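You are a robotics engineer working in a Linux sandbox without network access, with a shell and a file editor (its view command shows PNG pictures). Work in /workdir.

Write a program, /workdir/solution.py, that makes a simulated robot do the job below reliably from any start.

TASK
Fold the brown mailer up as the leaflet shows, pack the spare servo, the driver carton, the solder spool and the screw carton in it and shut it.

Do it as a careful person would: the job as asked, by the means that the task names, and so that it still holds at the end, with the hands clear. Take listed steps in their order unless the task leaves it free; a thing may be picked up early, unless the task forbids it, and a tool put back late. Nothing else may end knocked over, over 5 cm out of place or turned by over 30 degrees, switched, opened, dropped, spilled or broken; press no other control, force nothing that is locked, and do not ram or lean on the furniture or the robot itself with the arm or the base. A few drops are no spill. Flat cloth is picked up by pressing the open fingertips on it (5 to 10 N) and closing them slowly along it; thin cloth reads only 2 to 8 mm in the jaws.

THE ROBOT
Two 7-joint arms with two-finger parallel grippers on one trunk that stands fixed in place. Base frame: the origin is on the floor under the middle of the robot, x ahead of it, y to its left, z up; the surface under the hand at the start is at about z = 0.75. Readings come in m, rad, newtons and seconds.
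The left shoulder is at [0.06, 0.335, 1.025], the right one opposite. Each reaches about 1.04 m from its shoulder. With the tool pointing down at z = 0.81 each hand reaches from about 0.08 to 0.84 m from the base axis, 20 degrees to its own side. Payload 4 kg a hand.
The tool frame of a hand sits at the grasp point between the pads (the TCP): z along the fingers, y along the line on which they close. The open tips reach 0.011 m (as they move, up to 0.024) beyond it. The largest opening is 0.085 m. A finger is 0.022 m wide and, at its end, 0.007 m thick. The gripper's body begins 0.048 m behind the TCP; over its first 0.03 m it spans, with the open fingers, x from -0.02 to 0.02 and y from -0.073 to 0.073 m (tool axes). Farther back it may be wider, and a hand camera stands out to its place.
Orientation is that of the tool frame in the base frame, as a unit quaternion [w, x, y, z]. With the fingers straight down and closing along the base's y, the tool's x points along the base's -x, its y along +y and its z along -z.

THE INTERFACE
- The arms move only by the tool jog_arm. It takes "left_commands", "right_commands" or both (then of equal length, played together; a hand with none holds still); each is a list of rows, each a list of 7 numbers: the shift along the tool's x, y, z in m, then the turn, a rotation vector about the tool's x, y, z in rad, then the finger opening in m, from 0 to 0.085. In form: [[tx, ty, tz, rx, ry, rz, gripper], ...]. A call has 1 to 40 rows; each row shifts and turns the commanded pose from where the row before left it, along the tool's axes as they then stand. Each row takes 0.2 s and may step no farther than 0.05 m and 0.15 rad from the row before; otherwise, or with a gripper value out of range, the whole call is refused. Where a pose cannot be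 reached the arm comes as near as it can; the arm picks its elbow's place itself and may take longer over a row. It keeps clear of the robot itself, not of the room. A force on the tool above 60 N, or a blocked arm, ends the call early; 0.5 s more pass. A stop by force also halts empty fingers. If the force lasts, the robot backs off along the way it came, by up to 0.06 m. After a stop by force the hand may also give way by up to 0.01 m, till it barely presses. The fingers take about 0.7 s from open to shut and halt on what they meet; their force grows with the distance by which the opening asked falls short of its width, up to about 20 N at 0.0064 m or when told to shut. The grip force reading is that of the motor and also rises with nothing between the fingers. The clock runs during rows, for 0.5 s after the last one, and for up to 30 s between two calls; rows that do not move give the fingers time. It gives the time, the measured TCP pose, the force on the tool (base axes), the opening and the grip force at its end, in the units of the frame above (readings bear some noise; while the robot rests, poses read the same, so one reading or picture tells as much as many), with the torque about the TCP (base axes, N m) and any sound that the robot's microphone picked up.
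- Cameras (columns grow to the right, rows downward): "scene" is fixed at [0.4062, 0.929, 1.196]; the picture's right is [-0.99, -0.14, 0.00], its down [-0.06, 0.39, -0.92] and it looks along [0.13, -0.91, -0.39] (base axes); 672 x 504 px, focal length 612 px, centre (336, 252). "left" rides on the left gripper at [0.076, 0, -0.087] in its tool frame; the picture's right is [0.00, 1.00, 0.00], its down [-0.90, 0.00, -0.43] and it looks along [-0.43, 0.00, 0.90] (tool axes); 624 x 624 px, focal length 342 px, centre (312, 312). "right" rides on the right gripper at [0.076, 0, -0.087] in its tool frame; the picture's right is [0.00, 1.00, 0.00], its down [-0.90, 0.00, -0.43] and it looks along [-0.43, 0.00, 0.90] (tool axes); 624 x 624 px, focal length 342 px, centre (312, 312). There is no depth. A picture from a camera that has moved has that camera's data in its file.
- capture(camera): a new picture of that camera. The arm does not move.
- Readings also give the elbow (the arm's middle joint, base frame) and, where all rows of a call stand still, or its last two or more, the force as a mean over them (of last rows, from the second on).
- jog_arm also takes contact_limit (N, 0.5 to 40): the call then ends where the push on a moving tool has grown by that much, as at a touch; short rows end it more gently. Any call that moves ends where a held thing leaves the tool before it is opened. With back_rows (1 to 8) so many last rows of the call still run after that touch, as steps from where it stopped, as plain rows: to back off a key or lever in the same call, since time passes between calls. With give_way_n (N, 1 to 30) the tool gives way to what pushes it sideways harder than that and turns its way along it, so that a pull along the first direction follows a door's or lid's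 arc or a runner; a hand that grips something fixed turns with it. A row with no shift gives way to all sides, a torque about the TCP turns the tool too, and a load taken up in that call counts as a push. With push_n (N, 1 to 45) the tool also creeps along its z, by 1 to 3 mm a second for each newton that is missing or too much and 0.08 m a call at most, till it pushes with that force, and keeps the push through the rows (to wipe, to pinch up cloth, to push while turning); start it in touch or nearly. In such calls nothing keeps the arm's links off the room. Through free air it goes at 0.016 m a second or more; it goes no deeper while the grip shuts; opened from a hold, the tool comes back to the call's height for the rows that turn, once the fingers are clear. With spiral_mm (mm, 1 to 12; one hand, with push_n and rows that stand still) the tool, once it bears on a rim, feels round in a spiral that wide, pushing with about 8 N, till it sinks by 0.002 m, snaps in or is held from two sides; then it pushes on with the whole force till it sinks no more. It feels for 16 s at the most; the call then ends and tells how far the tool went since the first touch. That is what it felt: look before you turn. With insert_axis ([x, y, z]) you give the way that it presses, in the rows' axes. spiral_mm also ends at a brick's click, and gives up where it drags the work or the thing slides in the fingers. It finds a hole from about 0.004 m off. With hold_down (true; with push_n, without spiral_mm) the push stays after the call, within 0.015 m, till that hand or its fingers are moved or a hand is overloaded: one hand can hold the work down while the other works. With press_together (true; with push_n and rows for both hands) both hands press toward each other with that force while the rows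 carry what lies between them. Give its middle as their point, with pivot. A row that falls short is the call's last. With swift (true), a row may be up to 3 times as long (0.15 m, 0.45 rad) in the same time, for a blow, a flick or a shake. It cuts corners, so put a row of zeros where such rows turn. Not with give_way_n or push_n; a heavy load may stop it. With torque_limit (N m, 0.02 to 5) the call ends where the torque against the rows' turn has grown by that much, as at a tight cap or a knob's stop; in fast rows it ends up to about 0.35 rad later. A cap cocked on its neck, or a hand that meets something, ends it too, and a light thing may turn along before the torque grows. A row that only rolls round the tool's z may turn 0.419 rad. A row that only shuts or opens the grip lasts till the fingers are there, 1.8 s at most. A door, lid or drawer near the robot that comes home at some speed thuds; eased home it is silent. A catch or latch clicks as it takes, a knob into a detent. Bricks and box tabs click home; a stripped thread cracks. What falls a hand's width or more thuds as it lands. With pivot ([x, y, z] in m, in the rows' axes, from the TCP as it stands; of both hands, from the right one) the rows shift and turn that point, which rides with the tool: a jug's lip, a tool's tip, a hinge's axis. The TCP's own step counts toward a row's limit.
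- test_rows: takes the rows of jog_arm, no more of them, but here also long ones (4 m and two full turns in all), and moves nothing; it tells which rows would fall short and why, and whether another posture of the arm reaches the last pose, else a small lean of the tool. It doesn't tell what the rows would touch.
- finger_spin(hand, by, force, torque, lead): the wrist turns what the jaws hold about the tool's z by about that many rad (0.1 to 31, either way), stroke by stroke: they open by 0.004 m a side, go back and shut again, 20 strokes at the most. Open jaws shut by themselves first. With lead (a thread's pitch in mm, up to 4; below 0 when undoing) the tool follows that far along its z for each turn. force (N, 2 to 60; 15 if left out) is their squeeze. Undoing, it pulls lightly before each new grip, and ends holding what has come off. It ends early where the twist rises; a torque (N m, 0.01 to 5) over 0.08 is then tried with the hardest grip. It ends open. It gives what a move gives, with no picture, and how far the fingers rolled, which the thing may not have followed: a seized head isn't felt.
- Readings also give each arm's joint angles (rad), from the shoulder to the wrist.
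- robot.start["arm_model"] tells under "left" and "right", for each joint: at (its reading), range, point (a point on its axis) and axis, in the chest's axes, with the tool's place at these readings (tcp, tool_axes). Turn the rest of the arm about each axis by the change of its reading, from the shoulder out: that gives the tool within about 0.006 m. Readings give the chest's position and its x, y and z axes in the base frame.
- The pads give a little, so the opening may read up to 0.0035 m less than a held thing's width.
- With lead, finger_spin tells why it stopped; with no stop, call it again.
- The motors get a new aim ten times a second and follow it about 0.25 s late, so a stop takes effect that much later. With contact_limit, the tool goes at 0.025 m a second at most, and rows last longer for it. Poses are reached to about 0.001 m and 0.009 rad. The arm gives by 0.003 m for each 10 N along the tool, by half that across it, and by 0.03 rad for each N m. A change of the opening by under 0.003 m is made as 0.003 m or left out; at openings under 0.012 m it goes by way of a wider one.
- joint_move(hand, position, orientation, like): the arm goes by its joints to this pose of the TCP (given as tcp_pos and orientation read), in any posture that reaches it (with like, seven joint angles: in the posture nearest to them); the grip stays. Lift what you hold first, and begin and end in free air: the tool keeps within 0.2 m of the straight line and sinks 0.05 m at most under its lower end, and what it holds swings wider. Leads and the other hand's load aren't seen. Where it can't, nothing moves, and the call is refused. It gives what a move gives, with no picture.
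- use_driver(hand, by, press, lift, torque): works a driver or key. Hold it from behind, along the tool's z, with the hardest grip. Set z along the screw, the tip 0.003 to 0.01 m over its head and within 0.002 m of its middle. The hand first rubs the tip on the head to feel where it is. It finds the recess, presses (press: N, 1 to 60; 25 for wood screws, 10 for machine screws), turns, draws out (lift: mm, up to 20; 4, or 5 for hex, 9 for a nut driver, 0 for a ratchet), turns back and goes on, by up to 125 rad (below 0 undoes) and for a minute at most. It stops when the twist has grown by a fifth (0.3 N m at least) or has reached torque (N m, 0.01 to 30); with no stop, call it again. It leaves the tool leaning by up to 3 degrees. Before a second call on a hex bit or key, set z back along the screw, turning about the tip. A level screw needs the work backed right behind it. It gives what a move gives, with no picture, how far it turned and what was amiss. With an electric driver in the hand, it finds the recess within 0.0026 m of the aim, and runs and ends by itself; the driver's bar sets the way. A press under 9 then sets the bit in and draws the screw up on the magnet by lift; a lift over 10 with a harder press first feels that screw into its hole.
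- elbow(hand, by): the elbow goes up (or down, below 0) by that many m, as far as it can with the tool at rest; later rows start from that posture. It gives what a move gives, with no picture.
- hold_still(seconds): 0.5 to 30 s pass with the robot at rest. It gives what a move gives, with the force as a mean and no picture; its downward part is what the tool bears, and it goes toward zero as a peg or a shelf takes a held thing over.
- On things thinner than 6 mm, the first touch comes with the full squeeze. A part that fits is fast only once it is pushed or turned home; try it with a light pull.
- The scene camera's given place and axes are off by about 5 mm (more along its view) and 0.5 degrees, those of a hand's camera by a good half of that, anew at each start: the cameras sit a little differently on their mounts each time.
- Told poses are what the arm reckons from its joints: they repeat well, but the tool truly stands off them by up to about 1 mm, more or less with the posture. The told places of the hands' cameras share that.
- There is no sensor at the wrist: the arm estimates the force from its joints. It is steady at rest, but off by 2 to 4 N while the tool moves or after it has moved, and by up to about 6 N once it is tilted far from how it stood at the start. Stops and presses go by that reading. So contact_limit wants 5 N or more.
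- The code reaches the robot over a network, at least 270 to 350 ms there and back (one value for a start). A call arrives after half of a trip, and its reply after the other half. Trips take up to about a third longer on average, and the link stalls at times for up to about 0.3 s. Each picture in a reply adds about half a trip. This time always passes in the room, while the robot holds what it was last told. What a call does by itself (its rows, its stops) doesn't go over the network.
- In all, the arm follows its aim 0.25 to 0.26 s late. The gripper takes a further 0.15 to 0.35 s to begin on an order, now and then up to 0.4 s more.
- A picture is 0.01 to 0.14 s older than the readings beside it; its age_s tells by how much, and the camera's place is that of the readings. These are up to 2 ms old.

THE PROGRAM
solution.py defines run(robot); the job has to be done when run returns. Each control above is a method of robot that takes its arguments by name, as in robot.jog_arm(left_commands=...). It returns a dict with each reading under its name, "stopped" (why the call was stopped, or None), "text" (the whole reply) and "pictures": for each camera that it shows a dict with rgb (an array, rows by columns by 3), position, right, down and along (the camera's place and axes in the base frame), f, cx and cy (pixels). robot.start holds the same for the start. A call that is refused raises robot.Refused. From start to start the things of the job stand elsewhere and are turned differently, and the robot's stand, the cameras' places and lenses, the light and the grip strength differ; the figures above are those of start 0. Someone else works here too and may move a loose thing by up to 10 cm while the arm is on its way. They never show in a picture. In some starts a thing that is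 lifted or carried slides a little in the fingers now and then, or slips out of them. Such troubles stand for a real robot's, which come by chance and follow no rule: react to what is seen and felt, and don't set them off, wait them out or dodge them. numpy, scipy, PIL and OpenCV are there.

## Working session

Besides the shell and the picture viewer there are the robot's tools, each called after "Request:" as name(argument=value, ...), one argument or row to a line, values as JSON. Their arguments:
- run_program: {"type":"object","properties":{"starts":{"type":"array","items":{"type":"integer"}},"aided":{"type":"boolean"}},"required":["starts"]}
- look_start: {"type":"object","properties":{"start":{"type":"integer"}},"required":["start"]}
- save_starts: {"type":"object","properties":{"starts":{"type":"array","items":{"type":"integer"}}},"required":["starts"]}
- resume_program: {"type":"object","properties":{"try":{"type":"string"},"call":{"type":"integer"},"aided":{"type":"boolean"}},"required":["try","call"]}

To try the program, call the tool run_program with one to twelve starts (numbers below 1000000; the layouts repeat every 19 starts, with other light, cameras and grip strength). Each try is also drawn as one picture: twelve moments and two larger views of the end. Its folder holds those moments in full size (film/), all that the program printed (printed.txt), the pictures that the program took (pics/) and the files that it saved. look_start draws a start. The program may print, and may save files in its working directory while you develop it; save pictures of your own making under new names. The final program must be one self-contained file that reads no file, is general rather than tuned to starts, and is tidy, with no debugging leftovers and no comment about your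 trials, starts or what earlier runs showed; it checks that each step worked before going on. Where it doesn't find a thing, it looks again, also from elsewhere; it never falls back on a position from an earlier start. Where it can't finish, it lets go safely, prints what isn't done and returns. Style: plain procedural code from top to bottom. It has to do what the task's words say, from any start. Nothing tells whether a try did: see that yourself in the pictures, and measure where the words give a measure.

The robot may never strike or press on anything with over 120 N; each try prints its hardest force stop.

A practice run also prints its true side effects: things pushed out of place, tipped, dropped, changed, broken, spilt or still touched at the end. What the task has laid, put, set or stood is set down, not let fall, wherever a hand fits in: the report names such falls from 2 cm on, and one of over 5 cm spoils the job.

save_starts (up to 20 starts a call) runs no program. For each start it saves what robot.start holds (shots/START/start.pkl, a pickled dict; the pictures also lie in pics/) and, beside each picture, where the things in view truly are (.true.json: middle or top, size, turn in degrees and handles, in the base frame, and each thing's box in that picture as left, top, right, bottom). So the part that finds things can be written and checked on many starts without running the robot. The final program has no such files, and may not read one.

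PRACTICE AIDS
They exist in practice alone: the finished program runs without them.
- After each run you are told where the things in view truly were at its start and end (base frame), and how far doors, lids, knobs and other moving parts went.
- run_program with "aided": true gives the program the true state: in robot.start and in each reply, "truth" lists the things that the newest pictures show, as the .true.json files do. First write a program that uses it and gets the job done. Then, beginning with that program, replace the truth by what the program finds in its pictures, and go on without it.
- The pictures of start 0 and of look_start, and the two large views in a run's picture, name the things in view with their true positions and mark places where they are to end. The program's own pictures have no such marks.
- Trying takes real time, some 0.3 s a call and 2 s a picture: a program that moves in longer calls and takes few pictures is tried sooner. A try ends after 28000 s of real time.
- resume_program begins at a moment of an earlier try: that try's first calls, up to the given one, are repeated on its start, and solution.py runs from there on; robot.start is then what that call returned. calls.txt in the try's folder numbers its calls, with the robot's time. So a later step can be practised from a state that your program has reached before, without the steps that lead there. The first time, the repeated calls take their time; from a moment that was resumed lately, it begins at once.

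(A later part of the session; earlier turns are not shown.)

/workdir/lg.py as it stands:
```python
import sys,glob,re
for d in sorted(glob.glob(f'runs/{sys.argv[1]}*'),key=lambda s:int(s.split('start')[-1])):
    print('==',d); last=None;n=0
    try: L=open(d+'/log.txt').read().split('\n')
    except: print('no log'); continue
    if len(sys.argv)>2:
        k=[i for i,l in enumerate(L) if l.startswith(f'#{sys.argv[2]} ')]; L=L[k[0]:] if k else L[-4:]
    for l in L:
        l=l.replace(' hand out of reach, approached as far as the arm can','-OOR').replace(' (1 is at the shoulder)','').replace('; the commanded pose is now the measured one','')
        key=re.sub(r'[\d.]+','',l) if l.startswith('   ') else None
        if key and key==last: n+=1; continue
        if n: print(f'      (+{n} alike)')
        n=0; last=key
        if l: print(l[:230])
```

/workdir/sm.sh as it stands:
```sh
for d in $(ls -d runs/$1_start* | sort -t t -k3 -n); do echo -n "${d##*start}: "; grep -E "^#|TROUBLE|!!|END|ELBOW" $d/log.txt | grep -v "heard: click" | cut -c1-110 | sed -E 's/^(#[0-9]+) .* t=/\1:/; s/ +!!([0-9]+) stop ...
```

Request:
run_program(
  starts=[33,15,7,11,22,1,13,5],
  aided=true,
)

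```text
start 33: the program ran to its end; ended at 749 s after 340 calls; force stops 0; side effects: none; picture: runs/065_start33/film.png
truly, at the start (base frame, m): brown mailer middle [0.359, 0.238, 0.751], turned -83.0 degrees; spare servo middle [0.445, -0.059, 0.766], turned -85.0 degrees; brown mailer inside top [0.363, 0.239, 0.753], turned -83.0 degrees; driver carton middle [0.452, -0.142, 0.764], turned -85.0 degrees; solder spool middle [0.355, -0.066, 0.765], turned -85.0 degrees; screw carton middle [0.362, -0.15, 0.764], turned -85.0 degrees; brown mailer lid middle [0.522, 0.259, 0.751], turned to -0.0 degrees (shut 90.0, open 0.0); brown mailer back wall middle [0.441, 0.249, 0.751], turned to -0.0 degrees (shut 90.0, open 0.0); brown mailer right lid wing middle [0.534, 0.166, 0.751], turned to 0.0 degrees (shut 90.0, open 0.0); brown mailer right back ear middle [0.453, 0.146, 0.751], turned to 0.0 degrees (shut 90.0, open 0.0); picking board middle [0.403, -0.104, 0.753], turned -85.0 degrees; brown mailer tuck flap middle [0.599, 0.269, 0.751], turned to -0.0 degrees (shut 90.0, open 0.0); brown mailer left lid wing middle [0.511, 0.351, 0.751], turned to 0.0 degrees (shut 90.0, open 0.0); brown mailer left back ear middle [0.426, 0.351, 0.751], turned to 0.0 degrees (shut 90.0, open 0.0); orange t-shirt middle [0.615, -0.364, 0.789], its own corners (two of the hem, then the upper outer ends) [[0.62, -0.283, 0.756], [0.638, -0.359, 0.755], [0.517, -0.38, 0.755], [0.688, -0.303, 0.757]], the middle of its top edge [0.563, -0.456, 0.756], 17% lying open; shirt tub middle [0.605, -0.355, 0.79], turned -180.0 degrees
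truly, at the end (base frame, m): brown mailer middle [0.377, 0.172, 0.751], turned -89.0 degrees; screw carton middle [0.361, 0.141, 0.761], turned -88.0 degrees; brown mailer right wall top middle [0.379, 0.091, 0.81], turned to 80.4 degrees (shut 90.0, open 0.0); brown mailer left wall top middle [0.375, 0.252, 0.81], turned to 80.6 degrees (shut 90.0, open 0.0); brown mailer right lid wing middle [0.376, 0.102, 0.798], turned to 97.8 degrees (shut 90.0, open 0.0); brown mailer right outer wall middle [0.379, 0.088, 0.781], turned to 89.6 degrees (shut 90.0, open 0.0); brown mailer left lid wing middle [0.372, 0.24, 0.798], turned to 98.4 degrees (shut 90.0, open 0.0); brown mailer left outer wall middle [0.375, 0.255, 0.781], turned to 89.6 degrees (shut 90.0, open 0.0); brown mailer right inner wall middle [0.379, 0.095, 0.782], turned to 98.8 degrees (shut 90.0, open 0.0); brown mailer left inner wall middle [0.375, 0.248, 0.782], turned to 98.6 degrees (shut 90.0, open 0.0); picking board middle [0.403, -0.104, 0.753], turned -85.0 degrees; brown mailer lid middle [0.378, 0.172, 0.819], turned to 79.0 degrees (shut 90.0, open 0.0); brown mailer tuck flap middle [0.326, 0.17, 0.802], turned to 98.6 degrees (shut 90.0, open 0.0); brown mailer front wall middle [0.322, 0.17, 0.78], turned to 89.3 degrees (shut 90.0, open 0.0); brown mailer back wall middle [0.43, 0.173, 0.781], turned to 91.1 degrees (shut 90.0, open 0.0); mailer leaflet middle [0.757, 0.116, 0.883], turned -82.0 degrees
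truly, parts that move: brown mailer lid turns from 90 (shut) to 0 (open) degrees: -0 at the start, -40 to 80.4 on the way, 79 at the end; brown mailer back wall turns from 90 (shut) to 0 (open) degrees: -0 at the start, -0 to 154.9 on the way, 91.1 at the end; brown mailer right lid wing turns from 90 (shut) to 0 (open) degrees: 0 at the start, 0 to 172 on the way, 97.8 at the end; brown mailer right back ear turns from 90 (shut) to 0 (open) degrees: 0 at the start, -54.4 to 149.9 on the way, 89.5 at the end; brown mailer tuck flap turns from 90 (shut) to 0 (open) degrees: -0 at the start, -31.8 to 114.2 on the way, 98.6 at the end; brown mailer left lid wing turns from 90 (shut) to 0 (open) degrees: 0 at the start, 0 to 172 on the way, 98.4 at the end; brown mailer left back ear turns from 90 (shut) to 0 (open) degrees: 0 at the start, -54.4 to 148 on the way, 89.5 at the end; brown mailer right inner wall turns from 90 (shut) to 0 (open) degrees: 0 at the start, 0 to 108.7 on the way, 98.8 at the end

start 15: the program ran to its end; ended at 781 s after 354 calls; force stops 0; side effects: none; picture: runs/065_start15/film.png
truly, at the start (base frame, m): brown mailer middle [0.485, 0.122, 0.751], turned -53.0 degrees; spare servo middle [0.361, -0.26, 0.766], turned 100.0 degrees; brown mailer inside top [0.488, 0.124, 0.753], turned -53.0 degrees; driver carton middle [0.346, -0.177, 0.764], turned 100.0 degrees; solder spool middle [0.449, -0.245, 0.765], turned 100.0 degrees; screw carton middle [0.435, -0.162, 0.764], turned 100.0 degrees; picking board middle [0.398, -0.211, 0.753], turned 100.0 degrees; brown mailer front wall middle [0.419, 0.072, 0.751], turned to 0.0 degrees (shut 90.0, open 0.0); brown mailer left outer wall middle [0.417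, 0.211, 0.751], turned to -0.0 degrees (shut 90.0, open 0.0); brown mailer left front ear middle [0.358, 0.155, 0.751], turned to -0.0 degrees (shut 90.0, open 0.0); brown mailer back wall middle [0.551, 0.172, 0.751], turned to -0.0 degrees (shut 90.0, open 0.0); brown mailer left wall top middle [0.398, 0.237, 0.751], turned to 0.0 degrees (shut 90.0, open 0.0); brown mailer left back ear middle [0.488, 0.254, 0.751], turned to 0.0 degrees (shut 90.0, open 0.0); brown mailer right front ear middle [0.483, -0.01, 0.751], turned to -0.0 degrees (shut 90.0, open 0.0); brown mailer right outer wall middle [0.553, 0.032, 0.751], turned to -0.0 degrees (shut 90.0, open 0.0); brown mailer left inner wall middle [0.379, 0.263, 0.751], turned to 0.0 degrees (shut 90.0, open 0.0)
truly, at the end (base frame, m): brown mailer right wall top middle [0.38, 0.093, 0.81], turned to 80.4 degrees (shut 90.0, open 0.0); brown mailer left wall top middle [0.378, 0.253, 0.81], turned to 79.7 degrees (shut 90.0, open 0.0); brown mailer right front ear middle [0.349, 0.093, 0.78], turned to 89.5 degrees (shut 90.0, open 0.0); brown mailer right outer wall middle [0.38, 0.09, 0.781], turned to 89.6 degrees (shut 90.0, open 0.0); brown mailer left front ear middle [0.347, 0.253, 0.78], turned to 89.5 degrees (shut 90.0, open 0.0); brown mailer right inner wall middle [0.38, 0.097, 0.782], turned to 98.8 degrees (shut 90.0, open 0.0); brown mailer left outer wall middle [0.378, 0.257, 0.781], turned to 89.6 degrees (shut 90.0, open 0.0); brown mailer right lid wing middle [0.38, 0.103, 0.786], turned to 95.0 degrees (shut 90.0, open 0.0); brown mailer left inner wall middle [0.378, 0.25, 0.782], turned to 99.5 degrees (shut 90.0, open 0.0); brown mailer left lid wing middle [0.379, 0.243, 0.786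], turned to 96.2 degrees (shut 90.0, open 0.0); brown mailer lid middle [0.379, 0.173, 0.807], turned to 91.2 degrees (shut 90.0, open 0.0); brown mailer front wall middle [0.324, 0.173, 0.78], turned to 89.1 degrees (shut 90.0, open 0.0); brown mailer tuck flap middle [0.327, 0.173, 0.779], turned to 88.4 degrees (shut 90.0, open 0.0); brown mailer back wall middle [0.432, 0.174, 0.781], turned to 91.3 degrees (shut 90.0, open 0.0); picking board middle [0.398, -0.211, 0.753], turned 100.0 degrees
truly, parts that move: brown mailer front wall turns from 90 (shut) to 0 (open) degrees: 0 at the start, 0 to 144.4 on the way, 89.1 at the end; brown mailer left outer wall turns from 90 (shut) to 0 (open) degrees: -0 at the start, -0 to 90.5 on the way, 89.6 at the end; brown mailer left front ear turns from 90 (shut) to 0 (open) degrees: -0 at the start, -22.5 to 154.3 on the way, 89.5 at the end; brown mailer back wall turns from 90 (shut) to 0 (open) degrees: -0 at the start, -0 to 153.8 on the way, 91.3 at the end; brown mailer left wall top turns from 90 (shut) to 0 (open) degrees: 0 at the start, 0 to 99.1 on the way, 79.7 at the end; brown mailer left back ear turns from 90 (shut) to 0 (open) degrees: 0 at the start, -50.6 to 146.7 on the way, 89.5 at the end; brown mailer right front ear turns from 90 (shut) to 0 (open) degrees: -0 at the start, -22.5 to 151.3 on the way, 89.5 at the end; brown mailer right outer wall turns from 90 (shut) to 0 (open) degrees: -0 at the start, -0.4 to 90.4 on the way, 89.6 at the end

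start 7: the program ran to its end; ended at 832 s after 353 calls; force stops 0; side effects: none; picture: runs/065_start7/film.png
truly, at the start (base frame, m): brown mailer middle [0.322, 0.162, 0.751], turned -108.0 degrees; spare servo middle [0.457, -0.166, 0.766], turned 160.0 degrees; brown mailer inside top [0.325, 0.161, 0.753], turned -108.0 degrees; driver carton middle [0.378, -0.136, 0.764], turned 160.0 degrees; solder spool middle [0.488, -0.081, 0.765], turned 160.0 degrees; screw carton middle [0.409, -0.052, 0.764], turned 160.0 degrees; brown mailer left back ear middle [0.432, 0.235, 0.751], turned to 0.0 degrees (shut 90.0, open 0.0); brown mailer left lid wing middle [0.508, 0.199, 0.751], turned to 0.0 degrees (shut 90.0, open 0.0); brown mailer left wall top middle [0.368, 0.3, 0.751], turned to 0.0 degrees (shut 90.0, open 0.0); brown mailer left inner wall middle [0.378, 0.33, 0.751], turned to 0.0 degrees (shut 90.0, open 0.0); brown mailer left outer wall middle [0.357, 0.269, 0.751], turned to -0.0 degrees (shut 90.0, open 0.0); picking board middle [0.433, -0.109, 0.753], turned 160.0 degrees; brown mailer back wall middle [0.401, 0.136, 0.751], turned to -0.0 degrees (shut 90.0, open 0.0); brown mailer lid middle [0.478, 0.11, 0.751], turned to -0.0 degrees (shut 90.0, open 0.0); mailer leaflet middle [0.75, 0.238, 0.883], turned -90.0 degrees; brown mailer left front ear middle [0.277, 0.287, 0.751], turned to -0.0 degrees (shut 90.0, open 0.0)
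truly, at the end (base frame, m): brown mailer right wall top middle [0.378, 0.097, 0.81], turned to 79.9 degrees (shut 90.0, open 0.0); brown mailer left wall top middle [0.376, 0.257, 0.81], turned to 80.5 degrees (shut 90.0, open 0.0); brown mailer left front ear middle [0.345, 0.257, 0.78], turned to 89.5 degrees (shut 90.0, open 0.0); brown mailer right front ear middle [0.347, 0.096, 0.78], turned to 89.5 degrees (shut 90.0, open 0.0); brown mailer left outer wall middle [0.376, 0.26, 0.781], turned to 89.6 degrees (shut 90.0, open 0.0); brown mailer right outer wall middle [0.378, 0.093, 0.781], turned to 89.6 degrees (shut 90.0, open 0.0); brown mailer left inner wall middle [0.376, 0.253, 0.782], turned to 98.7 degrees (shut 90.0, open 0.0); brown mailer right inner wall middle [0.378, 0.1, 0.782], turned to 99.3 degrees (shut 90.0, open 0.0); brown mailer right lid wing middle [0.379, 0.107, 0.786], turned to 97.1 degrees (shut 90.0, open 0.0); brown mailer left lid wing middle [0.377, 0.246, 0.786], turned to 98.2 degrees (shut 90.0, open 0.0); brown mailer lid middle [0.377, 0.177, 0.807], turned to 91.2 degrees (shut 90.0, open 0.0); picking board middle [0.447, -0.109, 0.753], turned 154.0 degrees; brown mailer front wall middle [0.323, 0.176, 0.78], turned to 89.1 degrees (shut 90.0, open 0.0); brown mailer tuck flap middle [0.326, 0.176, 0.779], turned to 88.4 degrees (shut 90.0, open 0.0); brown mailer back wall middle [0.43, 0.178, 0.781], turned to 91.3 degrees (shut 90.0, open 0.0); mailer leaflet middle [0.75, 0.238, 0.883], turned -90.0 degrees
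truly, parts that move: brown mailer left back ear turns from 90 (shut) to 0 (open) degrees: 0 at the start, -58.6 to 145.9 on the way, 89.5 at the end; brown mailer left lid wing turns from 90 (shut) to 0 (open) degrees: 0 at the start, 0 to 172 on the way, 98.2 at the end; brown mailer left wall top turns from 90 (shut) to 0 (open) degrees: 0 at the start, 0 to 99.4 on the way, 80.5 at the end; brown mailer left inner wall turns from 90 (shut) to 0 (open) degrees: 0 at the start, 0 to 110.2 on the way, 98.7 at the end; brown mailer left outer wall turns from 90 (shut) to 0 (open) degrees: -0 at the start, -0 to 90.4 on the way, 89.6 at the end; brown mailer back wall turns from 90 (shut) to 0 (open) degrees: -0 at the start, -0.1 to 156.2 on the way, 91.3 at the end; brown mailer lid turns from 90 (shut) to 0 (open) degrees: -0 at the start, -40.5 to 91.2 on the way, 91.2 at the end; brown mailer left front ear turns from 90 (shut) to 0 (open) degrees: -0 at the start, -20.3 to 155.4 on the way, 89.5 at the end

start 11: the program ran to its end; ended at 902 s after 381 calls; force stops 0; side effects: none; picture: runs/065_start11/film.png
truly, at the start (base frame, m): brown mailer middle [0.367, 0.148, 0.751], turned -123.0 degrees; spare servo middle [0.514, -0.151, 0.766], turned -90.0 degrees; brown mailer inside top [0.37, 0.145, 0.753], turned -123.0 degrees; driver carton middle [0.514, -0.235, 0.764], turned -90.0 degrees; solder spool middle [0.424, -0.151, 0.765], turned -90.0 degrees; screw carton middle [0.424, -0.235, 0.764], turned -90.0 degrees; picking board middle [0.469, -0.193, 0.753], turned -90.0 degrees; brown mailer back wall middle [0.437, 0.102, 0.751], turned to -0.0 degrees (shut 90.0, open 0.0); brown mailer left back ear middle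 [0.492, 0.19, 0.751], turned to 0.0 degrees (shut 90.0, open 0.0); brown mailer lid middle [0.505, 0.057, 0.751], turned to -0.0 degrees (shut 90.0, open 0.0); brown mailer left lid wing middle [0.556, 0.135, 0.751], turned to 0.0 degrees (shut 90.0, open 0.0); brown mailer left outer wall middle [0.429, 0.242, 0.751], turned to -0.0 degrees (shut 90.0, open 0.0); brown mailer right back ear middle [0.379, 0.016, 0.751], turned to 0.0 degrees (shut 90.0, open 0.0); brown mailer right lid wing middle [0.454, -0.021, 0.751], turned to 0.0 degrees (shut 90.0, open 0.0); brown mailer left wall top middle [0.446, 0.269, 0.751], turned to 0.0 degrees (shut 90.0, open 0.0); orange t-shirt middle [0.665, -0.464, 0.789], its own corners (two of the hem, then the upper outer ends) [[0.67, -0.383, 0.756], [0.688, -0.459, 0.755], [0.567, -0.48, 0.755], [0.738, -0.403, 0.757]], the middle of its top edge [0.613, -0.556, 0.756], 17% lying open
truly, at the end (base frame, m): brown mailer right wall top middle [0.376, 0.091, 0.81], turned to 80.3 degrees (shut 90.0, open 0.0); brown mailer left wall top middle [0.374, 0.252, 0.81], turned to 80.4 degrees (shut 90.0, open 0.0); brown mailer right front ear middle [0.346, 0.091, 0.78], turned to 89.5 degrees (shut 90.0, open 0.0); brown mailer right outer wall middle [0.376, 0.088, 0.781], turned to 89.6 degrees (shut 90.0, open 0.0); brown mailer left front ear middle [0.343, 0.251, 0.78], turned to 89.5 degrees (shut 90.0, open 0.0); brown mailer left outer wall middle [0.374, 0.255, 0.781], turned to 89.6 degrees (shut 90.0, open 0.0); brown mailer right inner wall middle [0.376, 0.095, 0.782], turned to 98.9 degrees (shut 90.0, open 0.0); brown mailer right lid wing middle [0.377, 0.102, 0.786], turned to 97.7 degrees (shut 90.0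, open 0.0); brown mailer left inner wall middle [0.374, 0.248, 0.782], turned to 98.8 degrees (shut 90.0, open 0.0); brown mailer left lid wing middle [0.375, 0.24, 0.786], turned to 98.4 degrees (shut 90.0, open 0.0); brown mailer lid middle [0.375, 0.171, 0.807], turned to 91.2 degrees (shut 90.0, open 0.0); brown mailer front wall middle [0.321, 0.171, 0.78], turned to 89.1 degrees (shut 90.0, open 0.0); brown mailer tuck flap middle [0.324, 0.171, 0.779], turned to 88.3 degrees (shut 90.0, open 0.0); brown mailer back wall middle [0.428, 0.172, 0.781], turned to 91.3 degrees (shut 90.0, open 0.0); picking board middle [0.469, -0.193, 0.753], turned -90.0 degrees
truly, parts that move: brown mailer back wall turns from 90 (shut) to 0 (open) degrees: -0 at the start, -0 to 154 on the way, 91.3 at the end; brown mailer left back ear turns from 90 (shut) to 0 (open) degrees: 0 at the start, -51.2 to 148.1 on the way, 89.5 at the end; brown mailer lid turns from 90 (shut) to 0 (open) degrees: -0 at the start, -41.2 to 91.2 on the way, 91.2 at the end; brown mailer left lid wing turns from 90 (shut) to 0 (open) degrees: 0 at the start, 0 to 172 on the way, 98.4 at the end; brown mailer left outer wall turns from 90 (shut) to 0 (open) degrees: -0 at the start, -0 to 90.5 on the way, 89.6 at the end; brown mailer right back ear turns from 90 (shut) to 0 (open) degrees: 0 at the start, -51.2 to 148.5 on the way, 89.5 at the end; brown mailer right lid wing turns from 90 (shut) to 0 (open) degrees: 0 at the start, 0 to 172 on the way, 97.7 at the end; brown mailer left wall top turns from 90 (shut) to 0 (open) degrees: 0 at the start, 0 to 99.1 on the way, 80.4 at the end
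While trying to lock the right side wall and fold the right wing: a lid wing does not stay folded

start 22: the program ran to its end; ended at 931 s after 433 calls; force stops 0; side effects: none; picture: runs/065_start22/film.png
truly, at the start (base frame, m): brown mailer middle [0.432, 0.143, 0.751], turned -132.0 degrees; spare servo middle [0.328, -0.287, 0.766], turned 86.0 degrees; brown mailer inside top [0.435, 0.14, 0.753], turned -132.0 degrees; driver carton middle [0.334, -0.204, 0.764], turned 86.0 degrees; solder spool middle [0.418, -0.293, 0.765], turned 86.0 degrees; screw carton middle [0.423, -0.21, 0.764], turned 86.0 degrees; picking board middle [0.376, -0.249, 0.753], turned 86.0 degrees; brown mailer back wall middle [0.495, 0.087, 0.751], turned to -0.0 degrees (shut 90.0, open 0.0); brown mailer right back ear middle [0.425, 0.011, 0.751], turned to 0.0 degrees (shut 90.0, open 0.0); brown mailer right outer wall middle [0.358, 0.059, 0.751], turned to -0.0 degrees (shut 90.0, open 0.0); brown mailer lid middle [0.555, 0.033, 0.751], turned to -0.0 degrees (shut 90.0, open 0.0); brown mailer right lid wing middle [0.494, -0.037, 0.751], turned to 0.0 degrees (shut 90.0, open 0.0); brown mailer right wall top middle [0.336, 0.034, 0.751], turned to 0.0 degrees (shut 90.0, open 0.0); brown mailer left back ear middle [0.562, 0.166, 0.751], turned to 0.0 degrees (shut 90.0, open 0.0); brown mailer front wall middle [0.371, 0.198, 0.751], turned to 0.0 degrees (shut 90.0, open 0.0); brown mailer right inner wall middle [0.315, 0.011, 0.751], turned to 0.0 degrees (shut 90.0, open 0.0)
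truly, at the end (base frame, m): brown mailer middle [0.414, 0.164, 0.751], turned -98.0 degrees; driver carton middle [0.397, 0.204, 0.761], turned 83.0 degrees; solder spool middle [0.433, 0.127, 0.762], turned 78.0 degrees; screw carton middle [0.391, 0.131, 0.761], turned 83.0 degrees; brown mailer left lid wing middle [0.421, 0.233, 0.824], turned to 98.1 degrees (shut 90.0, open 0.0); brown mailer right lid wing middle [0.402, 0.096, 0.824], turned to 97.7 degrees (shut 90.0, open 0.0); brown mailer left wall top middle [0.425, 0.243, 0.81], turned to 80.7 degrees (shut 90.0, open 0.0); brown mailer right wall top middle [0.403, 0.084, 0.81], turned to 79.8 degrees (shut 90.0, open 0.0); brown mailer lid middle [0.425, 0.162, 0.841], turned to 52.1 degrees (shut 90.0, open 0.0); brown mailer tuck flap middle [0.361, 0.171, 0.86], turned to 66.1 degrees (shut 90.0, open 0.0); brown mailer left outer wall middle [0.425, 0.247, 0.781], turned to 89.6 degrees (shut 90.0, open 0.0); brown mailer left inner wall middle [0.424, 0.24, 0.782], turned to 98.5 degrees (shut 90.0, open 0.0); brown mailer right outer wall middle [0.402, 0.081, 0.781], turned to 89.6 degrees (shut 90.0, open 0.0); brown mailer right inner wall middle [0.403, 0.088, 0.782], turned to 99.4 degrees (shut 90.0, open 0.0); brown mailer back wall middle [0.467, 0.156, 0.781], turned to 91.1 degrees (shut 90.0, open 0.0); brown mailer front wall middle [0.361, 0.171, 0.78], turned to 91.3 degrees (shut 90.0, open 0.0)
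truly, parts that move: brown mailer back wall turns from 90 (shut) to 0 (open) degrees: -0 at the start, -0 to 151.9 on the way, 91.1 at the end; brown mailer right back ear turns from 90 (shut) to 0 (open) degrees: 0 at the start, -43.4 to 146.4 on the way, 89.5 at the end; brown mailer right outer wall turns from 90 (shut) to 0 (open) degrees: -0 at the start, -0 to 90.5 on the way, 89.6 at the end; brown mailer lid turns from 90 (shut) to 0 (open) degrees: -0 at the start, -40.1 to 86.5 on the way, 52.1 at the end; brown mailer right lid wing turns from 90 (shut) to 0 (open) degrees: 0 at the start, 0 to 172 on the way, 97.7 at the end; brown mailer right wall top turns from 90 (shut) to 0 (open) degrees: 0 at the start, -0.5 to 99.2 on the way, 79.8 at the end; brown mailer left back ear turns from 90 (shut) to 0 (open) degrees: 0 at the start, -43.4 to 148.4 on the way, 89.5 at the end; brown mailer front wall turns from 90 (shut) to 0 (open) degrees: 0 at the start, 0 to 145.2 on the way, 91.3 at the end
While trying to shut the lid: the lid is not shut with its flap inside
While trying to shut the lid: the lid is not shut with its flap inside
While trying to shut the lid: the lid is not shut with its flap inside
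While trying to shut the lid: the lid is not shut with its flap inside
FAIL enough

start 1: the program ran to its end; ended at 792 s after 349 calls; force stops 0; side effects: none; picture: runs/065_start1/film.png
truly, at the start (base frame, m): brown mailer middle [0.367, 0.246, 0.751], turned -114.0 degrees; spare servo middle [0.368, -0.221, 0.766], turned 168.0 degrees; brown mailer inside top [0.371, 0.244, 0.753], turned -114.0 degrees; driver carton middle [0.286, -0.205, 0.764], turned 168.0 degrees; solder spool middle [0.386, -0.133, 0.765], turned 168.0 degrees; screw carton middle [0.304, -0.116, 0.764], turned 168.0 degrees; picking board middle [0.336, -0.169, 0.753], turned 168.0 degrees; brown mailer back wall middle [0.443, 0.212, 0.751], turned to -0.0 degrees (shut 90.0, open 0.0); brown mailer right back ear middle [0.399, 0.118, 0.751], turned to 0.0 degrees (shut 90.0, open 0.0); brown mailer right outer wall middle [0.321, 0.144, 0.751], turned to -0.0 degrees (shut 90.0, open 0.0); brown mailer lid middle [0.517, 0.178, 0.751], turned to -0.0 degrees (shut 90.0, open 0.0); brown mailer left back ear middle [0.484, 0.307, 0.751], turned to 0.0 degrees (shut 90.0, open 0.0); brown mailer right lid wing middle [0.479, 0.093, 0.751], turned to 0.0 degrees (shut 90.0, open 0.0); brown mailer front wall middle [0.292, 0.28, 0.751], turned to 0.0 degrees (shut 90.0, open 0.0); brown mailer left outer wall middle [0.413, 0.349, 0.751], turned to -0.0 degrees (shut 90.0, open 0.0); brown mailer right wall top middle [0.307, 0.114, 0.751], turned to 0.0 degrees (shut 90.0, open 0.0)
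truly, at the end (base frame, m): brown mailer right wall top middle [0.382, 0.095, 0.81], turned to 80.5 degrees (shut 90.0, open 0.0); brown mailer left wall top middle [0.381, 0.255, 0.81], turned to 80.0 degrees (shut 90.0, open 0.0); brown mailer left front ear middle [0.35, 0.255, 0.78], turned to 89.5 degrees (shut 90.0, open 0.0); brown mailer right outer wall middle [0.382, 0.092, 0.781], turned to 89.6 degrees (shut 90.0, open 0.0); brown mailer left outer wall middle [0.381, 0.259, 0.781], turned to 89.6 degrees (shut 90.0, open 0.0); brown mailer right inner wall middle [0.382, 0.099, 0.782], turned to 98.7 degrees (shut 90.0, open 0.0); brown mailer right lid wing middle [0.383, 0.107, 0.786], turned to 99.4 degrees (shut 90.0, open 0.0); brown mailer left inner wall middle [0.381, 0.252, 0.782], turned to 99.2 degrees (shut 90.0, open 0.0); brown mailer left lid wing middle [0.382, 0.244, 0.786], turned to 98.2 degrees (shut 90.0, open 0.0); brown mailer lid middle [0.382, 0.175, 0.807], turned to 91.2 degrees (shut 90.0, open 0.0); brown mailer front wall middle [0.327, 0.175, 0.78], turned to 89.1 degrees (shut 90.0, open 0.0); brown mailer tuck flap middle [0.33, 0.175, 0.779], turned to 88.4 degrees (shut 90.0, open 0.0); picking board middle [0.336, -0.169, 0.753], turned 168.0 degrees; brown mailer back wall middle [0.435, 0.176, 0.781], turned to 91.3 degrees (shut 90.0, open 0.0); mailer leaflet middle [0.751, 0.224, 0.883], turned -99.0 degrees
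truly, parts that move: brown mailer back wall turns from 90 (shut) to 0 (open) degrees: -0 at the start, -0 to 154.4 on the way, 91.3 at the end; brown mailer right back ear turns from 90 (shut) to 0 (open) degrees: 0 at the start, -52.6 to 147.6 on the way, 89.5 at the end; brown mailer right outer wall turns from 90 (shut) to 0 (open) degrees: -0 at the start, -0 to 90.5 on the way, 89.6 at the end; brown mailer lid turns from 90 (shut) to 0 (open) degrees: -0 at the start, -40.2 to 91.2 on the way, 91.2 at the end; brown mailer left back ear turns from 90 (shut) to 0 (open) degrees: 0 at the start, -52.6 to 148.7 on the way, 89.5 at the end; brown mailer right lid wing turns from 90 (shut) to 0 (open) degrees: 0 at the start, 0 to 172 on the way, 99.4 at the end; brown mailer front wall turns from 90 (shut) to 0 (open) degrees: 0 at the start, 0 to 144.2 on the way, 89.1 at the end; brown mailer left outer wall turns from 90 (shut) to 0 (open) degrees: -0 at the start, -0 to 90.4 on the way, 89.6 at the end

start 13: the program ran to its end; ended at 828 s after 359 calls; force stops 0; side effects: none; picture: runs/065_start13/film.png
truly, at the start (base frame, m): brown mailer middle [0.35, 0.163, 0.751], turned 28.0 degrees; spare servo middle [0.285, -0.27, 0.766], turned 95.0 degrees; brown mailer inside top [0.348, 0.167, 0.753], turned 28.0 degrees; driver carton middle [0.278, -0.187, 0.764], turned 95.0 degrees; solder spool middle [0.374, -0.263, 0.765], turned 95.0 degrees; screw carton middle [0.368, -0.179, 0.764], turned 95.0 degrees; brown mailer right front ear middle [0.479, 0.139, 0.751], turned to -0.0 degrees (shut 90.0, open 0.0); brown mailer right wall top middle [0.478, 0.231, 0.751], turned to 0.0 degrees (shut 90.0, open 0.0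); brown mailer right inner wall middle [0.506, 0.246, 0.751], turned to 0.0 degrees (shut 90.0, open 0.0); brown mailer right outer wall middle [0.449, 0.216, 0.751], turned to -0.0 degrees (shut 90.0, open 0.0); brown mailer front wall middle [0.388, 0.09, 0.751], turned to 0.0 degrees (shut 90.0, open 0.0); brown mailer right back ear middle [0.403, 0.284, 0.751], turned to 0.0 degrees (shut 90.0, open 0.0); picking board middle [0.326, -0.225, 0.753], turned 95.0 degrees; mailer leaflet middle [0.757, 0.031, 0.883], turned -80.0 degrees; orange t-shirt middle [0.615, -0.464, 0.789], its own corners (two of the hem, then the upper outer ends) [[0.62, -0.383, 0.756], [0.638, -0.459, 0.755], [0.517, -0.48, 0.755], [0.688, -0.403, 0.757]], the middle of its top edge [0.563, -0.556, 0.756], 17% lying open; shirt tub middle [0.605, -0.455, 0.79], turned -180.0 degrees
truly, at the end (base frame, m): brown mailer right wall top middle [0.379, 0.093, 0.81], turned to 80.1 degrees (shut 90.0, open 0.0); brown mailer left wall top middle [0.38, 0.253, 0.81], turned to 80.4 degrees (shut 90.0, open 0.0); brown mailer left front ear middle [0.349, 0.253, 0.78], turned to 89.5 degrees (shut 90.0, open 0.0); brown mailer right outer wall middle [0.379, 0.089, 0.781], turned to 89.6 degrees (shut 90.0, open 0.0); brown mailer left outer wall middle [0.38, 0.256, 0.781], turned to 89.6 degrees (shut 90.0, open 0.0); brown mailer right inner wall middle [0.379, 0.096, 0.782], turned to 99.0 degrees (shut 90.0, open 0.0); brown mailer right lid wing middle [0.38, 0.104, 0.786], turned to 99.2 degrees (shut 90.0, open 0.0); brown mailer left inner wall middle [0.38, 0.249, 0.782], turned to 98.7 degrees (shut 90.0, open 0.0); brown mailer left lid wing middle [0.38, 0.242, 0.786], turned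 to 98.5 degrees (shut 90.0, open 0.0); brown mailer lid middle [0.38, 0.173, 0.807], turned to 91.2 degrees (shut 90.0, open 0.0); brown mailer front wall middle [0.325, 0.173, 0.78], turned to 89.1 degrees (shut 90.0, open 0.0); brown mailer tuck flap middle [0.328, 0.173, 0.779], turned to 88.4 degrees (shut 90.0, open 0.0); brown mailer back wall middle [0.433, 0.173, 0.781], turned to 91.3 degrees (shut 90.0, open 0.0); picking board middle [0.326, -0.225, 0.753], turned 95.0 degrees; mailer leaflet middle [0.757, 0.031, 0.883], turned -80.0 degrees
truly, parts that move: brown mailer right front ear turns from 90 (shut) to 0 (open) degrees: -0 at the start, -22.3 to 150.9 on the way, 89.5 at the end; brown mailer right wall top turns from 90 (shut) to 0 (open) degrees: 0 at the start, -0.6 to 99.4 on the way, 80.1 at the end; brown mailer right inner wall turns from 90 (shut) to 0 (open) degrees: 0 at the start, 0 to 109.8 on the way, 99 at the end; brown mailer right outer wall turns from 90 (shut) to 0 (open) degrees: -0 at the start, -1.5 to 90.4 on the way, 89.6 at the end; brown mailer front wall turns from 90 (shut) to 0 (open) degrees: 0 at the start, 0 to 144.3 on the way, 89.1 at the end; brown mailer right back ear turns from 90 (shut) to 0 (open) degrees: 0 at the start, -56.7 to 151.1 on the way, 89.5 at the end; brown mailer left front ear turns from 90 (shut) to 0 (open) degrees: -0 at the start, -22.3 to 154.4 on the way, 89.5 at the end; brown mailer back wall turns from 90 (shut) to 0 (open) degrees: -0 at the start, -0 to 155.6 on the way, 91.3 at the end

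start 5: the program ran to its end; ended at 1037 s after 490 calls; force stops 0; side effects: none; picture: runs/065_start5/film.png
truly, at the start (base frame, m): brown mailer middle [0.39, 0.251, 0.751], turned -92.0 degrees; spare servo middle [0.503, -0.059, 0.766], turned -87.0 degrees; brown mailer inside top [0.394, 0.251, 0.753], turned -92.0 degrees; driver carton middle [0.507, -0.143, 0.764], turned -87.0 degrees; solder spool middle [0.413, -0.064, 0.765], turned -87.0 degrees; screw carton middle [0.417, -0.148, 0.764], turned -87.0 degrees; brown mailer left lid wing middle [0.558, 0.339, 0.751], turned to 0.0 degrees (shut 90.0, open 0.0); brown mailer left back ear middle [0.475, 0.352, 0.751], turned to 0.0 degrees (shut 90.0, open 0.0); brown mailer lid middle [0.554, 0.246, 0.751], turned to -0.0 degrees (shut 90.0, open 0.0); brown mailer back wall middle [0.473, 0.248, 0.751], turned to -0.0 degrees (shut 90.0, open 0.0); brown mailer tuck flap middle [0.632, 0.244, 0.751], turned to -0.0 degrees (shut 90.0, open 0.0); brown mailer left outer wall middle [0.393, 0.363, 0.751], turned to -0.0 degrees (shut 90.0, open 0.0); brown mailer left wall top middle [0.394, 0.396, 0.751], turned to 0.0 degrees (shut 90.0, open 0.0); picking board middle [0.46, -0.103, 0.753], turned -87.0 degrees; brown mailer left inner wall middle [0.395, 0.427, 0.751], turned to 0.0 degrees (shut 90.0, open 0.0); brown mailer right lid wing middle [0.553, 0.153, 0.751], turned to 0.0 degrees (shut 90.0, open 0.0)
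truly, at the end (base frame, m): brown mailer middle [0.38, 0.172, 0.751], turned -90.0 degrees; spare servo middle [0.484, -0.083, 0.766], turned -90.0 degrees; brown mailer inside top [0.384, 0.172, 0.753], turned -90.0 degrees; driver carton middle [0.507, -0.144, 0.764], turned -88.0 degrees; solder spool middle [0.413, -0.064, 0.765], turned -87.0 degrees; screw carton middle [0.417, -0.148, 0.764], turned -87.0 degrees; brown mailer right lid wing middle [0.453, 0.103, 0.864], turned to 98.8 degrees (shut 90.0, open 0.0); brown mailer left lid wing middle [0.453, 0.24, 0.864], turned to 97.8 degrees (shut 90.0, open 0.0); brown mailer tuck flap middle [0.497, 0.171, 0.914], turned to 52.2 degrees (shut 90.0, open 0.0); brown mailer right wall top middle [0.379, 0.091, 0.81], turned to 80.4 degrees (shut 90.0, open 0.0); brown mailer lid middle [0.468, 0.171, 0.85], turned to -39.4 degrees (shut 90.0, open 0.0); brown mailer left wall top middle [0.38, 0.252, 0.81], turned to 80.6 degrees (shut 90.0, open 0.0); brown mailer right back ear middle [0.41, 0.091, 0.779], turned to 89.5 degrees (shut 90.0, open 0.0); brown mailer right outer wall middle [0.379, 0.088, 0.781], turned to 89.6 degrees (shut 90.0, open 0.0); brown mailer right inner wall middle [0.379, 0.095, 0.782], turned to 98.8 degrees (shut 90.0, open 0.0); brown mailer left back ear middle [0.411, 0.252, 0.779], turned to 89.5 degrees (shut 90.0, open 0.0)
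truly, parts that move: brown mailer left lid wing turns from 90 (shut) to 0 (open) degrees: 0 at the start, 0 to 172 on the way, 97.8 at the end; brown mailer left back ear turns from 90 (shut) to 0 (open) degrees: 0 at the start, -55.5 to 148.1 on the way, 89.5 at the end; brown mailer lid turns from 90 (shut) to 0 (open) degrees: -0 at the start, -41 to 6.7 on the way, -39.4 at the end; brown mailer back wall turns from 90 (shut) to 0 (open) degrees: -0 at the start, -0.1 to 155.3 on the way, 89.1 at the end; brown mailer tuck flap turns from 90 (shut) to 0 (open) degrees: -0 at the start, -32.4 to 103.6 on the way, 52.2 at the end; brown mailer left outer wall turns from 90 (shut) to 0 (open) degrees: -0 at the start, -0 to 90.4 on the way, 89.6 at the end; brown mailer left wall top turns from 90 (shut) to 0 (open) degrees: 0 at the start, 0 to 99 on the way, 80.6 at the end; brown mailer left inner wall turns from 90 (shut) to 0 (open) degrees: 0 at the start, 0 to 109.8 on the way, 98.6 at the end
While trying to pack the spare servo: the spare servo could not be put in
While trying to pack the spare servo: the spare servo could not be put in
While trying to pack the spare servo: the spare servo could not be put in
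While trying to pack the spare servo: the spare servo could not be put in
FAIL enough
```

```bash
cd /workdir; sh sm.sh 065 500; grep -nE "k[0-9]+ |kinked" runs/065_start33/log.txt | head -30; python3 lg.py 065 13 2>/dev/null | cut -c1-260 | head -120
```

```text
1: #0:0 #1:54 #2:76 #3:143 Lr #4:265 #5:314 #6:366 #7:436 Lr #8:523 #9:585 #10:628 #11:668 #12:702 #13:742 Ll END t= 791.2  [] 

5: #0:0 #1:70 #2:92 #3:158 Lr #4:287 #5:333 #6:385 #7:452    ELBOW 202 [0.433, -0.3711, 1.2162] #8:556 #9:620 TROUBLE 296 the spare servo could not be put in #9:721 TROUBLE 358 the spare servo could not be put in #9:826 TROUBLE 420 the spare servo could not be put in #9:931 TROUBLE 482 the spare servo could not be put in 

7: #0:0 #1:56 #2:79 #3:145 Lr Lr #4:269 #5:330 #6:385 #7:452 #8:546 #9:613 #10:655 #11:697 #12:734 #13:779 END t= 831.0  [] 

11: #0:0 #1:60 #2:81 #3:148 Lr Lr #4:274 #5:325 #6:379 #7:452 Lr TROUBLE 216 a lid wing does not stay folded #7:586 #8:636 #9:700 #10:740 #11:778 #12:814 #13:851 END t= 900.7  [] 

13: #0:0 #1:57 #2:100 #3:168 Lr #4:297 Ll #5:346 #6:397 #7:464 #8:558 #9:624 #10:664 #11:700 #12:739 #13:777 END t= 827.2  [] 

15: #0:0 #1:55 #2:76 #3:141 Lr Lr #4:265 Ll #5:309 #6:359 #7:427 Lr #8:523 #9:583 #10:623 #11:655 #12:689 #13:731 Ll Ll END t= 780.2  [] 

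22: #0:0 #1:60 #2:80 #3:146 Lr #4:267 #5:311 #6:359 #7:423 #8:511 #9:572 #10:608 #11:642 #12:677 #13:720 TROUBLE 349 the lid is not shut with its flap inside #13:784 TROUBLE 374 the lid is not shut with its flap inside #13:832 TROUBLE 399 the lid is not shut with its flap inside #13:882 TROUBLE 424 the lid is not shut with its flap inside 

33: #0:0 #1:53 #2:72 #3:137 Lr Lr #4:261 #5:306 #6:355 #7:419 #8:505 #9:566 #10:602 #11:635 #12:668 #13:700 END t= 748.3  [] 

9:  k16 [18.5  8.2] F[ 6.  27.5] [-123.4    0.3] F[-15.8   6.1]
10:  k16 [18.6  8.2] F[ 6.1 27.6] [-123.4    0.3] F[-15.6   6. ]
11:  k16 [18.6  8.2] F[ 6.1 27.5] [-123.4    0.3] F[-15.8   6.1]
12:  k18 [19.   8.2] F[ 7.1 26.7] [-122.4    0.5] F[-15.1   6.5]
13:  k19 [19.   8.2] F[ 6.9 27. ] [-96.6  45.6] F[-4.9 -2. ]
14:  kinked [ 1.1 19.   8.2] F[-0.2  6.9 27. ] [ 23.9 -96.6  45.6] F[-1.4 -4.9 -2. ]
18:  k16 [273.4   0.3] F[14.5  1.9] [-18.1   6.6] F[-5.7 15.2]
19:  k16 [268.5   0.5] F[19.   0.8] [-22.7   6.6] F[-11.   16.5]
20:  k16 [265.4   1.2] F[21.1  0.3] [-25.8   6.4] F[-13.4  15.8]
21:  k18 [262.8   6.4] F[22.2  5.8] [-24.9   6.5] F[-10.8  14.4]
22:  k19 [212.1  27.3] F[4.5 1.6] [-21.9   6.7] F[-9.2 14.4]
23:  kinked [  1.  212.1  27.3] F[-0.3  4.5  1.6] [ -3.1 -21.9   6.7] F[-0.5 -9.2 14.4]
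== runs/065_start1
#13 shut the lid call 329 t=742
 look@332 q0.91 (381,174,-90) BW~89 LID~-38 LOW~88 ROW~88 TF~53 err 0.8,0.3,0.1 | 
  g shut_lid 3.1
  g shut_lid 46.1
   !!342 stopped in row 14 (left hand): LTT
 peek shut24 err 0.8,-1.7,0.1 | BW=91 LID=70 TF=104 l:[-19.7 -26.3  73.1] F[0.5 0.2 2.4] g44.4 r:[170.8 -40.1 150.3] F[-1.6  0.6 -0.8] g0.0
 peek shut25 err 0.8,-0.7,-0.9 | LID=91 TF=88 l:[-19.5 -49.8  57.3] F[0.5 1.2 7.8] g84.0 r:[170.8 -40.1 150.3] F[-1.7  0.4 -1. ] g0.0
 look@349 q0.8 (382,173,-90) BW~92 LID~91 LOW~86 ROW~89 TF~90 err 1.6,-0.4,-0.7 | 
END t= 791.2  []
== runs/065_start5
 peek trouble err -0.0,-1.2,-0.6 |  l:[-195.2  -45.5  131. ] F[-2.3  0.5  0.2] g0.0 r:[254.7 108.   68.8] F[ 1.  -0.5  0.2] g68.3
 look@490 q0.85 (379,172,-90) BW~92 LID~-41 LOW~87 ROW~89 TF~45 err 0.2,-1.3,-0.5 | 
FAIL 490 enough
== runs/065_start7
#13 shut the lid call 334 t=779
 look@337 q0.81 (377,174,-90) BW~88 LID~-37 LOW~86 ROW~92 TF~35 err 1.3,-1.4,0.3 | 
  g shut_lid 2.8
  g shut_lid 47.7
 peek shut24 err 3.3,-1.5,-0.7 | BW=91 LID=71 RIW=99 TF=103 l:[-19.8 -26.   73. ] F[1.  1.3 0.3] g40.0 r:[169.2 -40.3 150.2] F[-1.8  1.4 -0.4] g0.0
 peek shut25 err 3.3,-0.5,-0.7 | LID=91 TF=88 l:[-19.7 -49.8  57.4] F[-0.3  1.1  5.7] g85.6 r:[169.2 -40.3 150.2] F[-1.5  1.5  0. ] g0.0
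 look@353 q0.84 (376,174,-89) BW~91 LID~91 LOW~84 ROW~93 TF~90 err 2.8,-1.4,0.1 | 
END t= 831.0  []
== runs/065_start11
#13 shut the lid call 362 t=851
 look@365 q0.99 (378,171,-90) BW~88 LID~-38 LOW~87 ROW~89 TF~53 err -0.1,0.0,0.4 | 
  g shut_lid 2.8
  g shut_lid 47.2
 peek shut24 err -0.1,0.0,-0.6 | BW=91 LID=69 TF=107 l:[-20.1 -26.2  73. ] F[-1.6  1.9  2.4] g46.3 r:[169.2 -40.9 150.8] F[ 1.5  2.1 -0.5] g0.0
 peek shut25 err -0.0,3.0,-0.6 | LID=91 TF=88 l:[-19.4 -50.   57.2] F[1.1 0.1 5.5] g85.5 r:[169.3 -40.9 150.8] F[ 0.2  1.4 -1.8] g0.0
 look@381 q1.0 (375,172,-89) BW~91 LID~91 LOW~86 ROW~89 TF~90 err -0.8,-0.2,-0.1 | 
END t= 900.7  []
== runs/065_start13
#13 shut the lid call 340 t=777
 look@343 q0.97 (380,173,-90) BW~88 LID~-38 LOW~88 ROW~89 TF~35 err -0.7,0.2,-0.2 | 
  g shut_lid 2.9
  g shut_lid 48.0
 peek shut24 err 0.3,-0.8,-0.2 | BW=91 LID=70 TF=106 l:[-18.9 -26.9  73. ] F[-3.  -2.4  5.5] g44.5 r:[168.6 -40.3 151.7] F[ 1.4 -1.3  0.3] g0.0
 peek shut25 err 0.3,0.2,-0.2 | LID=91 TF=88 l:[-18.4 -50.   57.4] F[-0.5 -0.1  9.9] g84.4 r:[168.6 -40.3 151.7] F[ 1.3 -1.5  0.2] g0.0
 look@359 q0.93 (380,173,-90) BW~91 LID~91 LOW~87 ROW~90 TF~90 err 0.5,-0.3,-0.2 | 
END t= 827.2  []
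== runs/065_start15
#13 shut the lid call 333 t=731
 look@336 q0.94 (379,173,-90) BW~88 LID~-35 LOW~88 ROW~89 TF~35 err -0.4,0.2,-0.0 | 
  g shut_lid 3.2
   !!344 stopped in row 8 (left hand): LTT
  g shut_lid 48.0
   !!347 stopped in row 14 (left hand): LTT
 peek shut24 err -1.4,-1.8,-0.0 | BW=91 LID=70 RLW=95 TF=103 l:[-20.  -26.8  73.5] F[-0.2  0.8  2.1] g43.5 r:[169.8 -40.6 149.8] F[ 0.4  0.7 -0.2] g0.0
 peek shut25 err -0.4,0.2,-0.0 | LID=91 TF=88 l:[-19.6 -50.9  57.9] F[ 1.9 -2.7  6.3] g85.8 r:[169.8 -40.6 149.8] F[ 0.4  1.  -0.4] g0.0
 look@354 q0.95 (379,174,-90) BW~91 LID~91 LOW~87 ROW~89 TF~90 err -0.6,-0.3,0.4 | 
END t= 780.2  []
== runs/065_start22
#13 shut the lid call 330 t=720
 look@333 q0.97 (377,169,-90) BW~88 LID~-38 LOW~88 ROW~89 TF~56 err 0.7,0.4,-0.3 | 
  g shut_lid 2.9
  g shut_lid 46.8
 peek shut24 err 0.7,3.4,0.7 | BW=91 LID=68 TF=89 l:[-19.2 -31.3  67.1] F[ 1.8 -0.6  1.6] g72.0 r:[169.5 -39.7 150.5] F[-0.1  2.5 -0.5] g0.0
 peek shut25 err 0.7,7.4,-0.3 | LID=86 TF=50 l:[-18.7 -48.4  61. ] F[ 0.5  3.5 13.9] g86.3 r:[169.6 -39.7 150.5] F[-1.3  1.9 -0.8] g0.0
 look@349 q0.98 (368,169,-90) MOVED BW~91 LID~47 LOW~89 ROW~88 TF~53 err 0.1,0.8,0.0 | LID=47 TF=55
TROUBLE 349 <run_path>.Trouble: the lid is not shut with its flap inside
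 peek trouble err 0.1,0.8,0.0 |  l:[-194.8  -34.9  129.1] F[ 2.2 -0.3  0.6] g0.0 r:[168.6 -30.8 150.6] F[-0.5  1.6  0.2] g0.0
 look@358 q0.89 (367,169,-90) BW~91 LID~46 LOW~88 ROW~88 TF~53 err -0.3,0.1,0.0 | 
#13 shut the lid call 358 t=784
 look@362 q0.99 (367,169,-90) BW~91 LID~48 LOW~88 ROW~88 TF~53 err 0.2,0.4,0.0 | 
  g shut_lid 47.6
 peek shut24 err -1.8,-23.6,4.0 | LID=76 TF=66 l:[-20.1 -27.3  72.3] F[2.  0.7 3.9] g43.9 r:[169.7 -40.5 149.5] F[ 0.   1.9 -0.1] g0.0
 peek shut25 err -1.8,-22.6,3.0 | LID=86 TF=44 l:[-20.1 -47.4  61.1] F[-0.9  4.6 12.6] g86.3 r:[169.7 -40.5 149.5] F[-1.1  2.6 -0.2] g0.0
 look@374 q0.96 (385,166,-93) MOVED BW~91 LID~52 LOW~88 ROW~88 TF~52 err 0.7,0.1,-0.2 | LID=51 TF=53
TROUBLE 374 <run_path>.Trouble: the lid is not shut with its flap inside
 peek trouble err 0.7,0.1,-0.2 |  l:[-194.   -73.7  130.1] F[ 2.4 -0.3  1.1] g0.0 r:[170.  -48.7 149.7] F[-1.4  1.2 -0.7] g0.0
 look@383 q0.71 (385,167,-93) BW~92 LID~49 LOW~87 ROW~89 TF~53 err 0.2,0.3,-0.2 | 
#13 shut the lid call 383 t=832
 look@387 q0.97 (385,167,-93) BW~91 LID~51 LOW~89 ROW~88 TF~51 err 0.4,0.3,0.0 | 
  g shut_lid 47.6
 peek shut24 err -1.4,-22.8,3.0 | LID=76 TF=66 l:[-19.6 -27.1  72.1] F[ 1.7 -0.2  2.6] g44.7 r:[170.  -40.6 150.1] F[-0.7  2.3  1.3] g0.0
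 peek shut25 err -1.4,-21.8,3.0 | LID=86 TF=44 l:[-19.3 -46.8  61. ] F[-0.7  5.  14. ] g86.3 r:[170.  -40.7 150.1] F[-0.9  1.6  0.7] g0.0
 look@399 q0.96 (401,165,-96) MOVED BW~90 LID~53 LOW~89 ROW~88 TF~52 err 1.0,0.5,-0.1 | LID=52 TF=53
TROUBLE 399 <run_path>.Trouble: the lid is not shut with its flap inside
 peek trouble err 1.0,0.5,-0.1 |  l:[-192.   -71.5  129.1] F[ 3.2 -0.1  1.4] g0.0 r:[172.1 -47.4 150.2] F[-0.6  2.2 -0.7] g0.0
 look@408 q0.86 (401,166,-96) BW~91 LID~52 LOW~88 ROW~88 TF~52 err 0.5,-0.2,-0.1 | 
#13 shut the lid call 408 t=882
 look@412 q0.97 (402,165,-96) BW~91 LID~53 LOW~88 ROW~88 TF~51 err 0.9,0.8,0.1 | 
  g shut_lid 47.3
 peek shut24 err -1.8,-21.6,3.1 | LID=75 TF=66 l:[-19.7 -27.5  73.9] F[0.4 2.  1.1] g44.5 r:[168.9 -41.6 149.9] F[-0.9  1.4  0.6] g0.0
 peek shut25 err -1.9,-20.6,3.1 | LID=81 l:[-19.4 -44.5  67.4] F[-3.6  6.8 23.4] g86.1 r:[169.  -41.8 149.9] F[-0.6  2.6 -0.6] g0.0
 look@424 q0.97 (414,163,-98) MOVED BW~90 LID~53 LOW~88 ROW~88 TF~65 err 0.7,0.2,0.1 | LID=52 RIW=99
TROUBLE 424 <run_path>.Trouble: the lid is not shut with its flap inside
 peek trouble err 0.7,0.2,0.1 |  l:[-193.3  -65.   130.2] F[ 1.7 -0.8 -0.3] g0.0 r:[170.1 -48.3 149.9] F[-0.7  2.4 -0.8] g0.0
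 look@433 q0.78 (413,164,-98) BW~91 LID~52 LOW~88 ROW~88 TF~66 err 0.3,-0.6,0.2 | 
FAIL 433 enough
== runs/065_start33
#13 shut the lid call 321 t=700
 look@324 q0.95 (379,171,-90) BW~88 LID~-37 LOW~88 ROW~88 TF~36 err -1.4,0.4,0.4 | 
  g shut_lid 2.8
   !!329 heard: click, click
  g shut_lid 47.9
 peek shut24 err -0.4,-4.6,-0.6 | BW=91 LID=71 TF=103 l:[-18.8 -26.3  72.8] F[ 0.4 -0.2  4.3] g44.5 r:[169.9 -41.  150.4] F[-0.4 -1.  -1.5] g0.0
 peek shut25 err 0.6,-2.6,-0.6 | LID=80 TF=98 l:[-18.5 -44.2  65.9] F[-3.1  3.9 24.1] g86.5 r:[169.9 -41.  150.4] F[-0.5 -1.1 -1.5] g0.0
 look@340 q0.95 (377,172,-88) BW~91 LID~91 LOW~87 ROW~89 TF~90 err 0.4,0.4,0.6 | 
END t= 748.3  []
```

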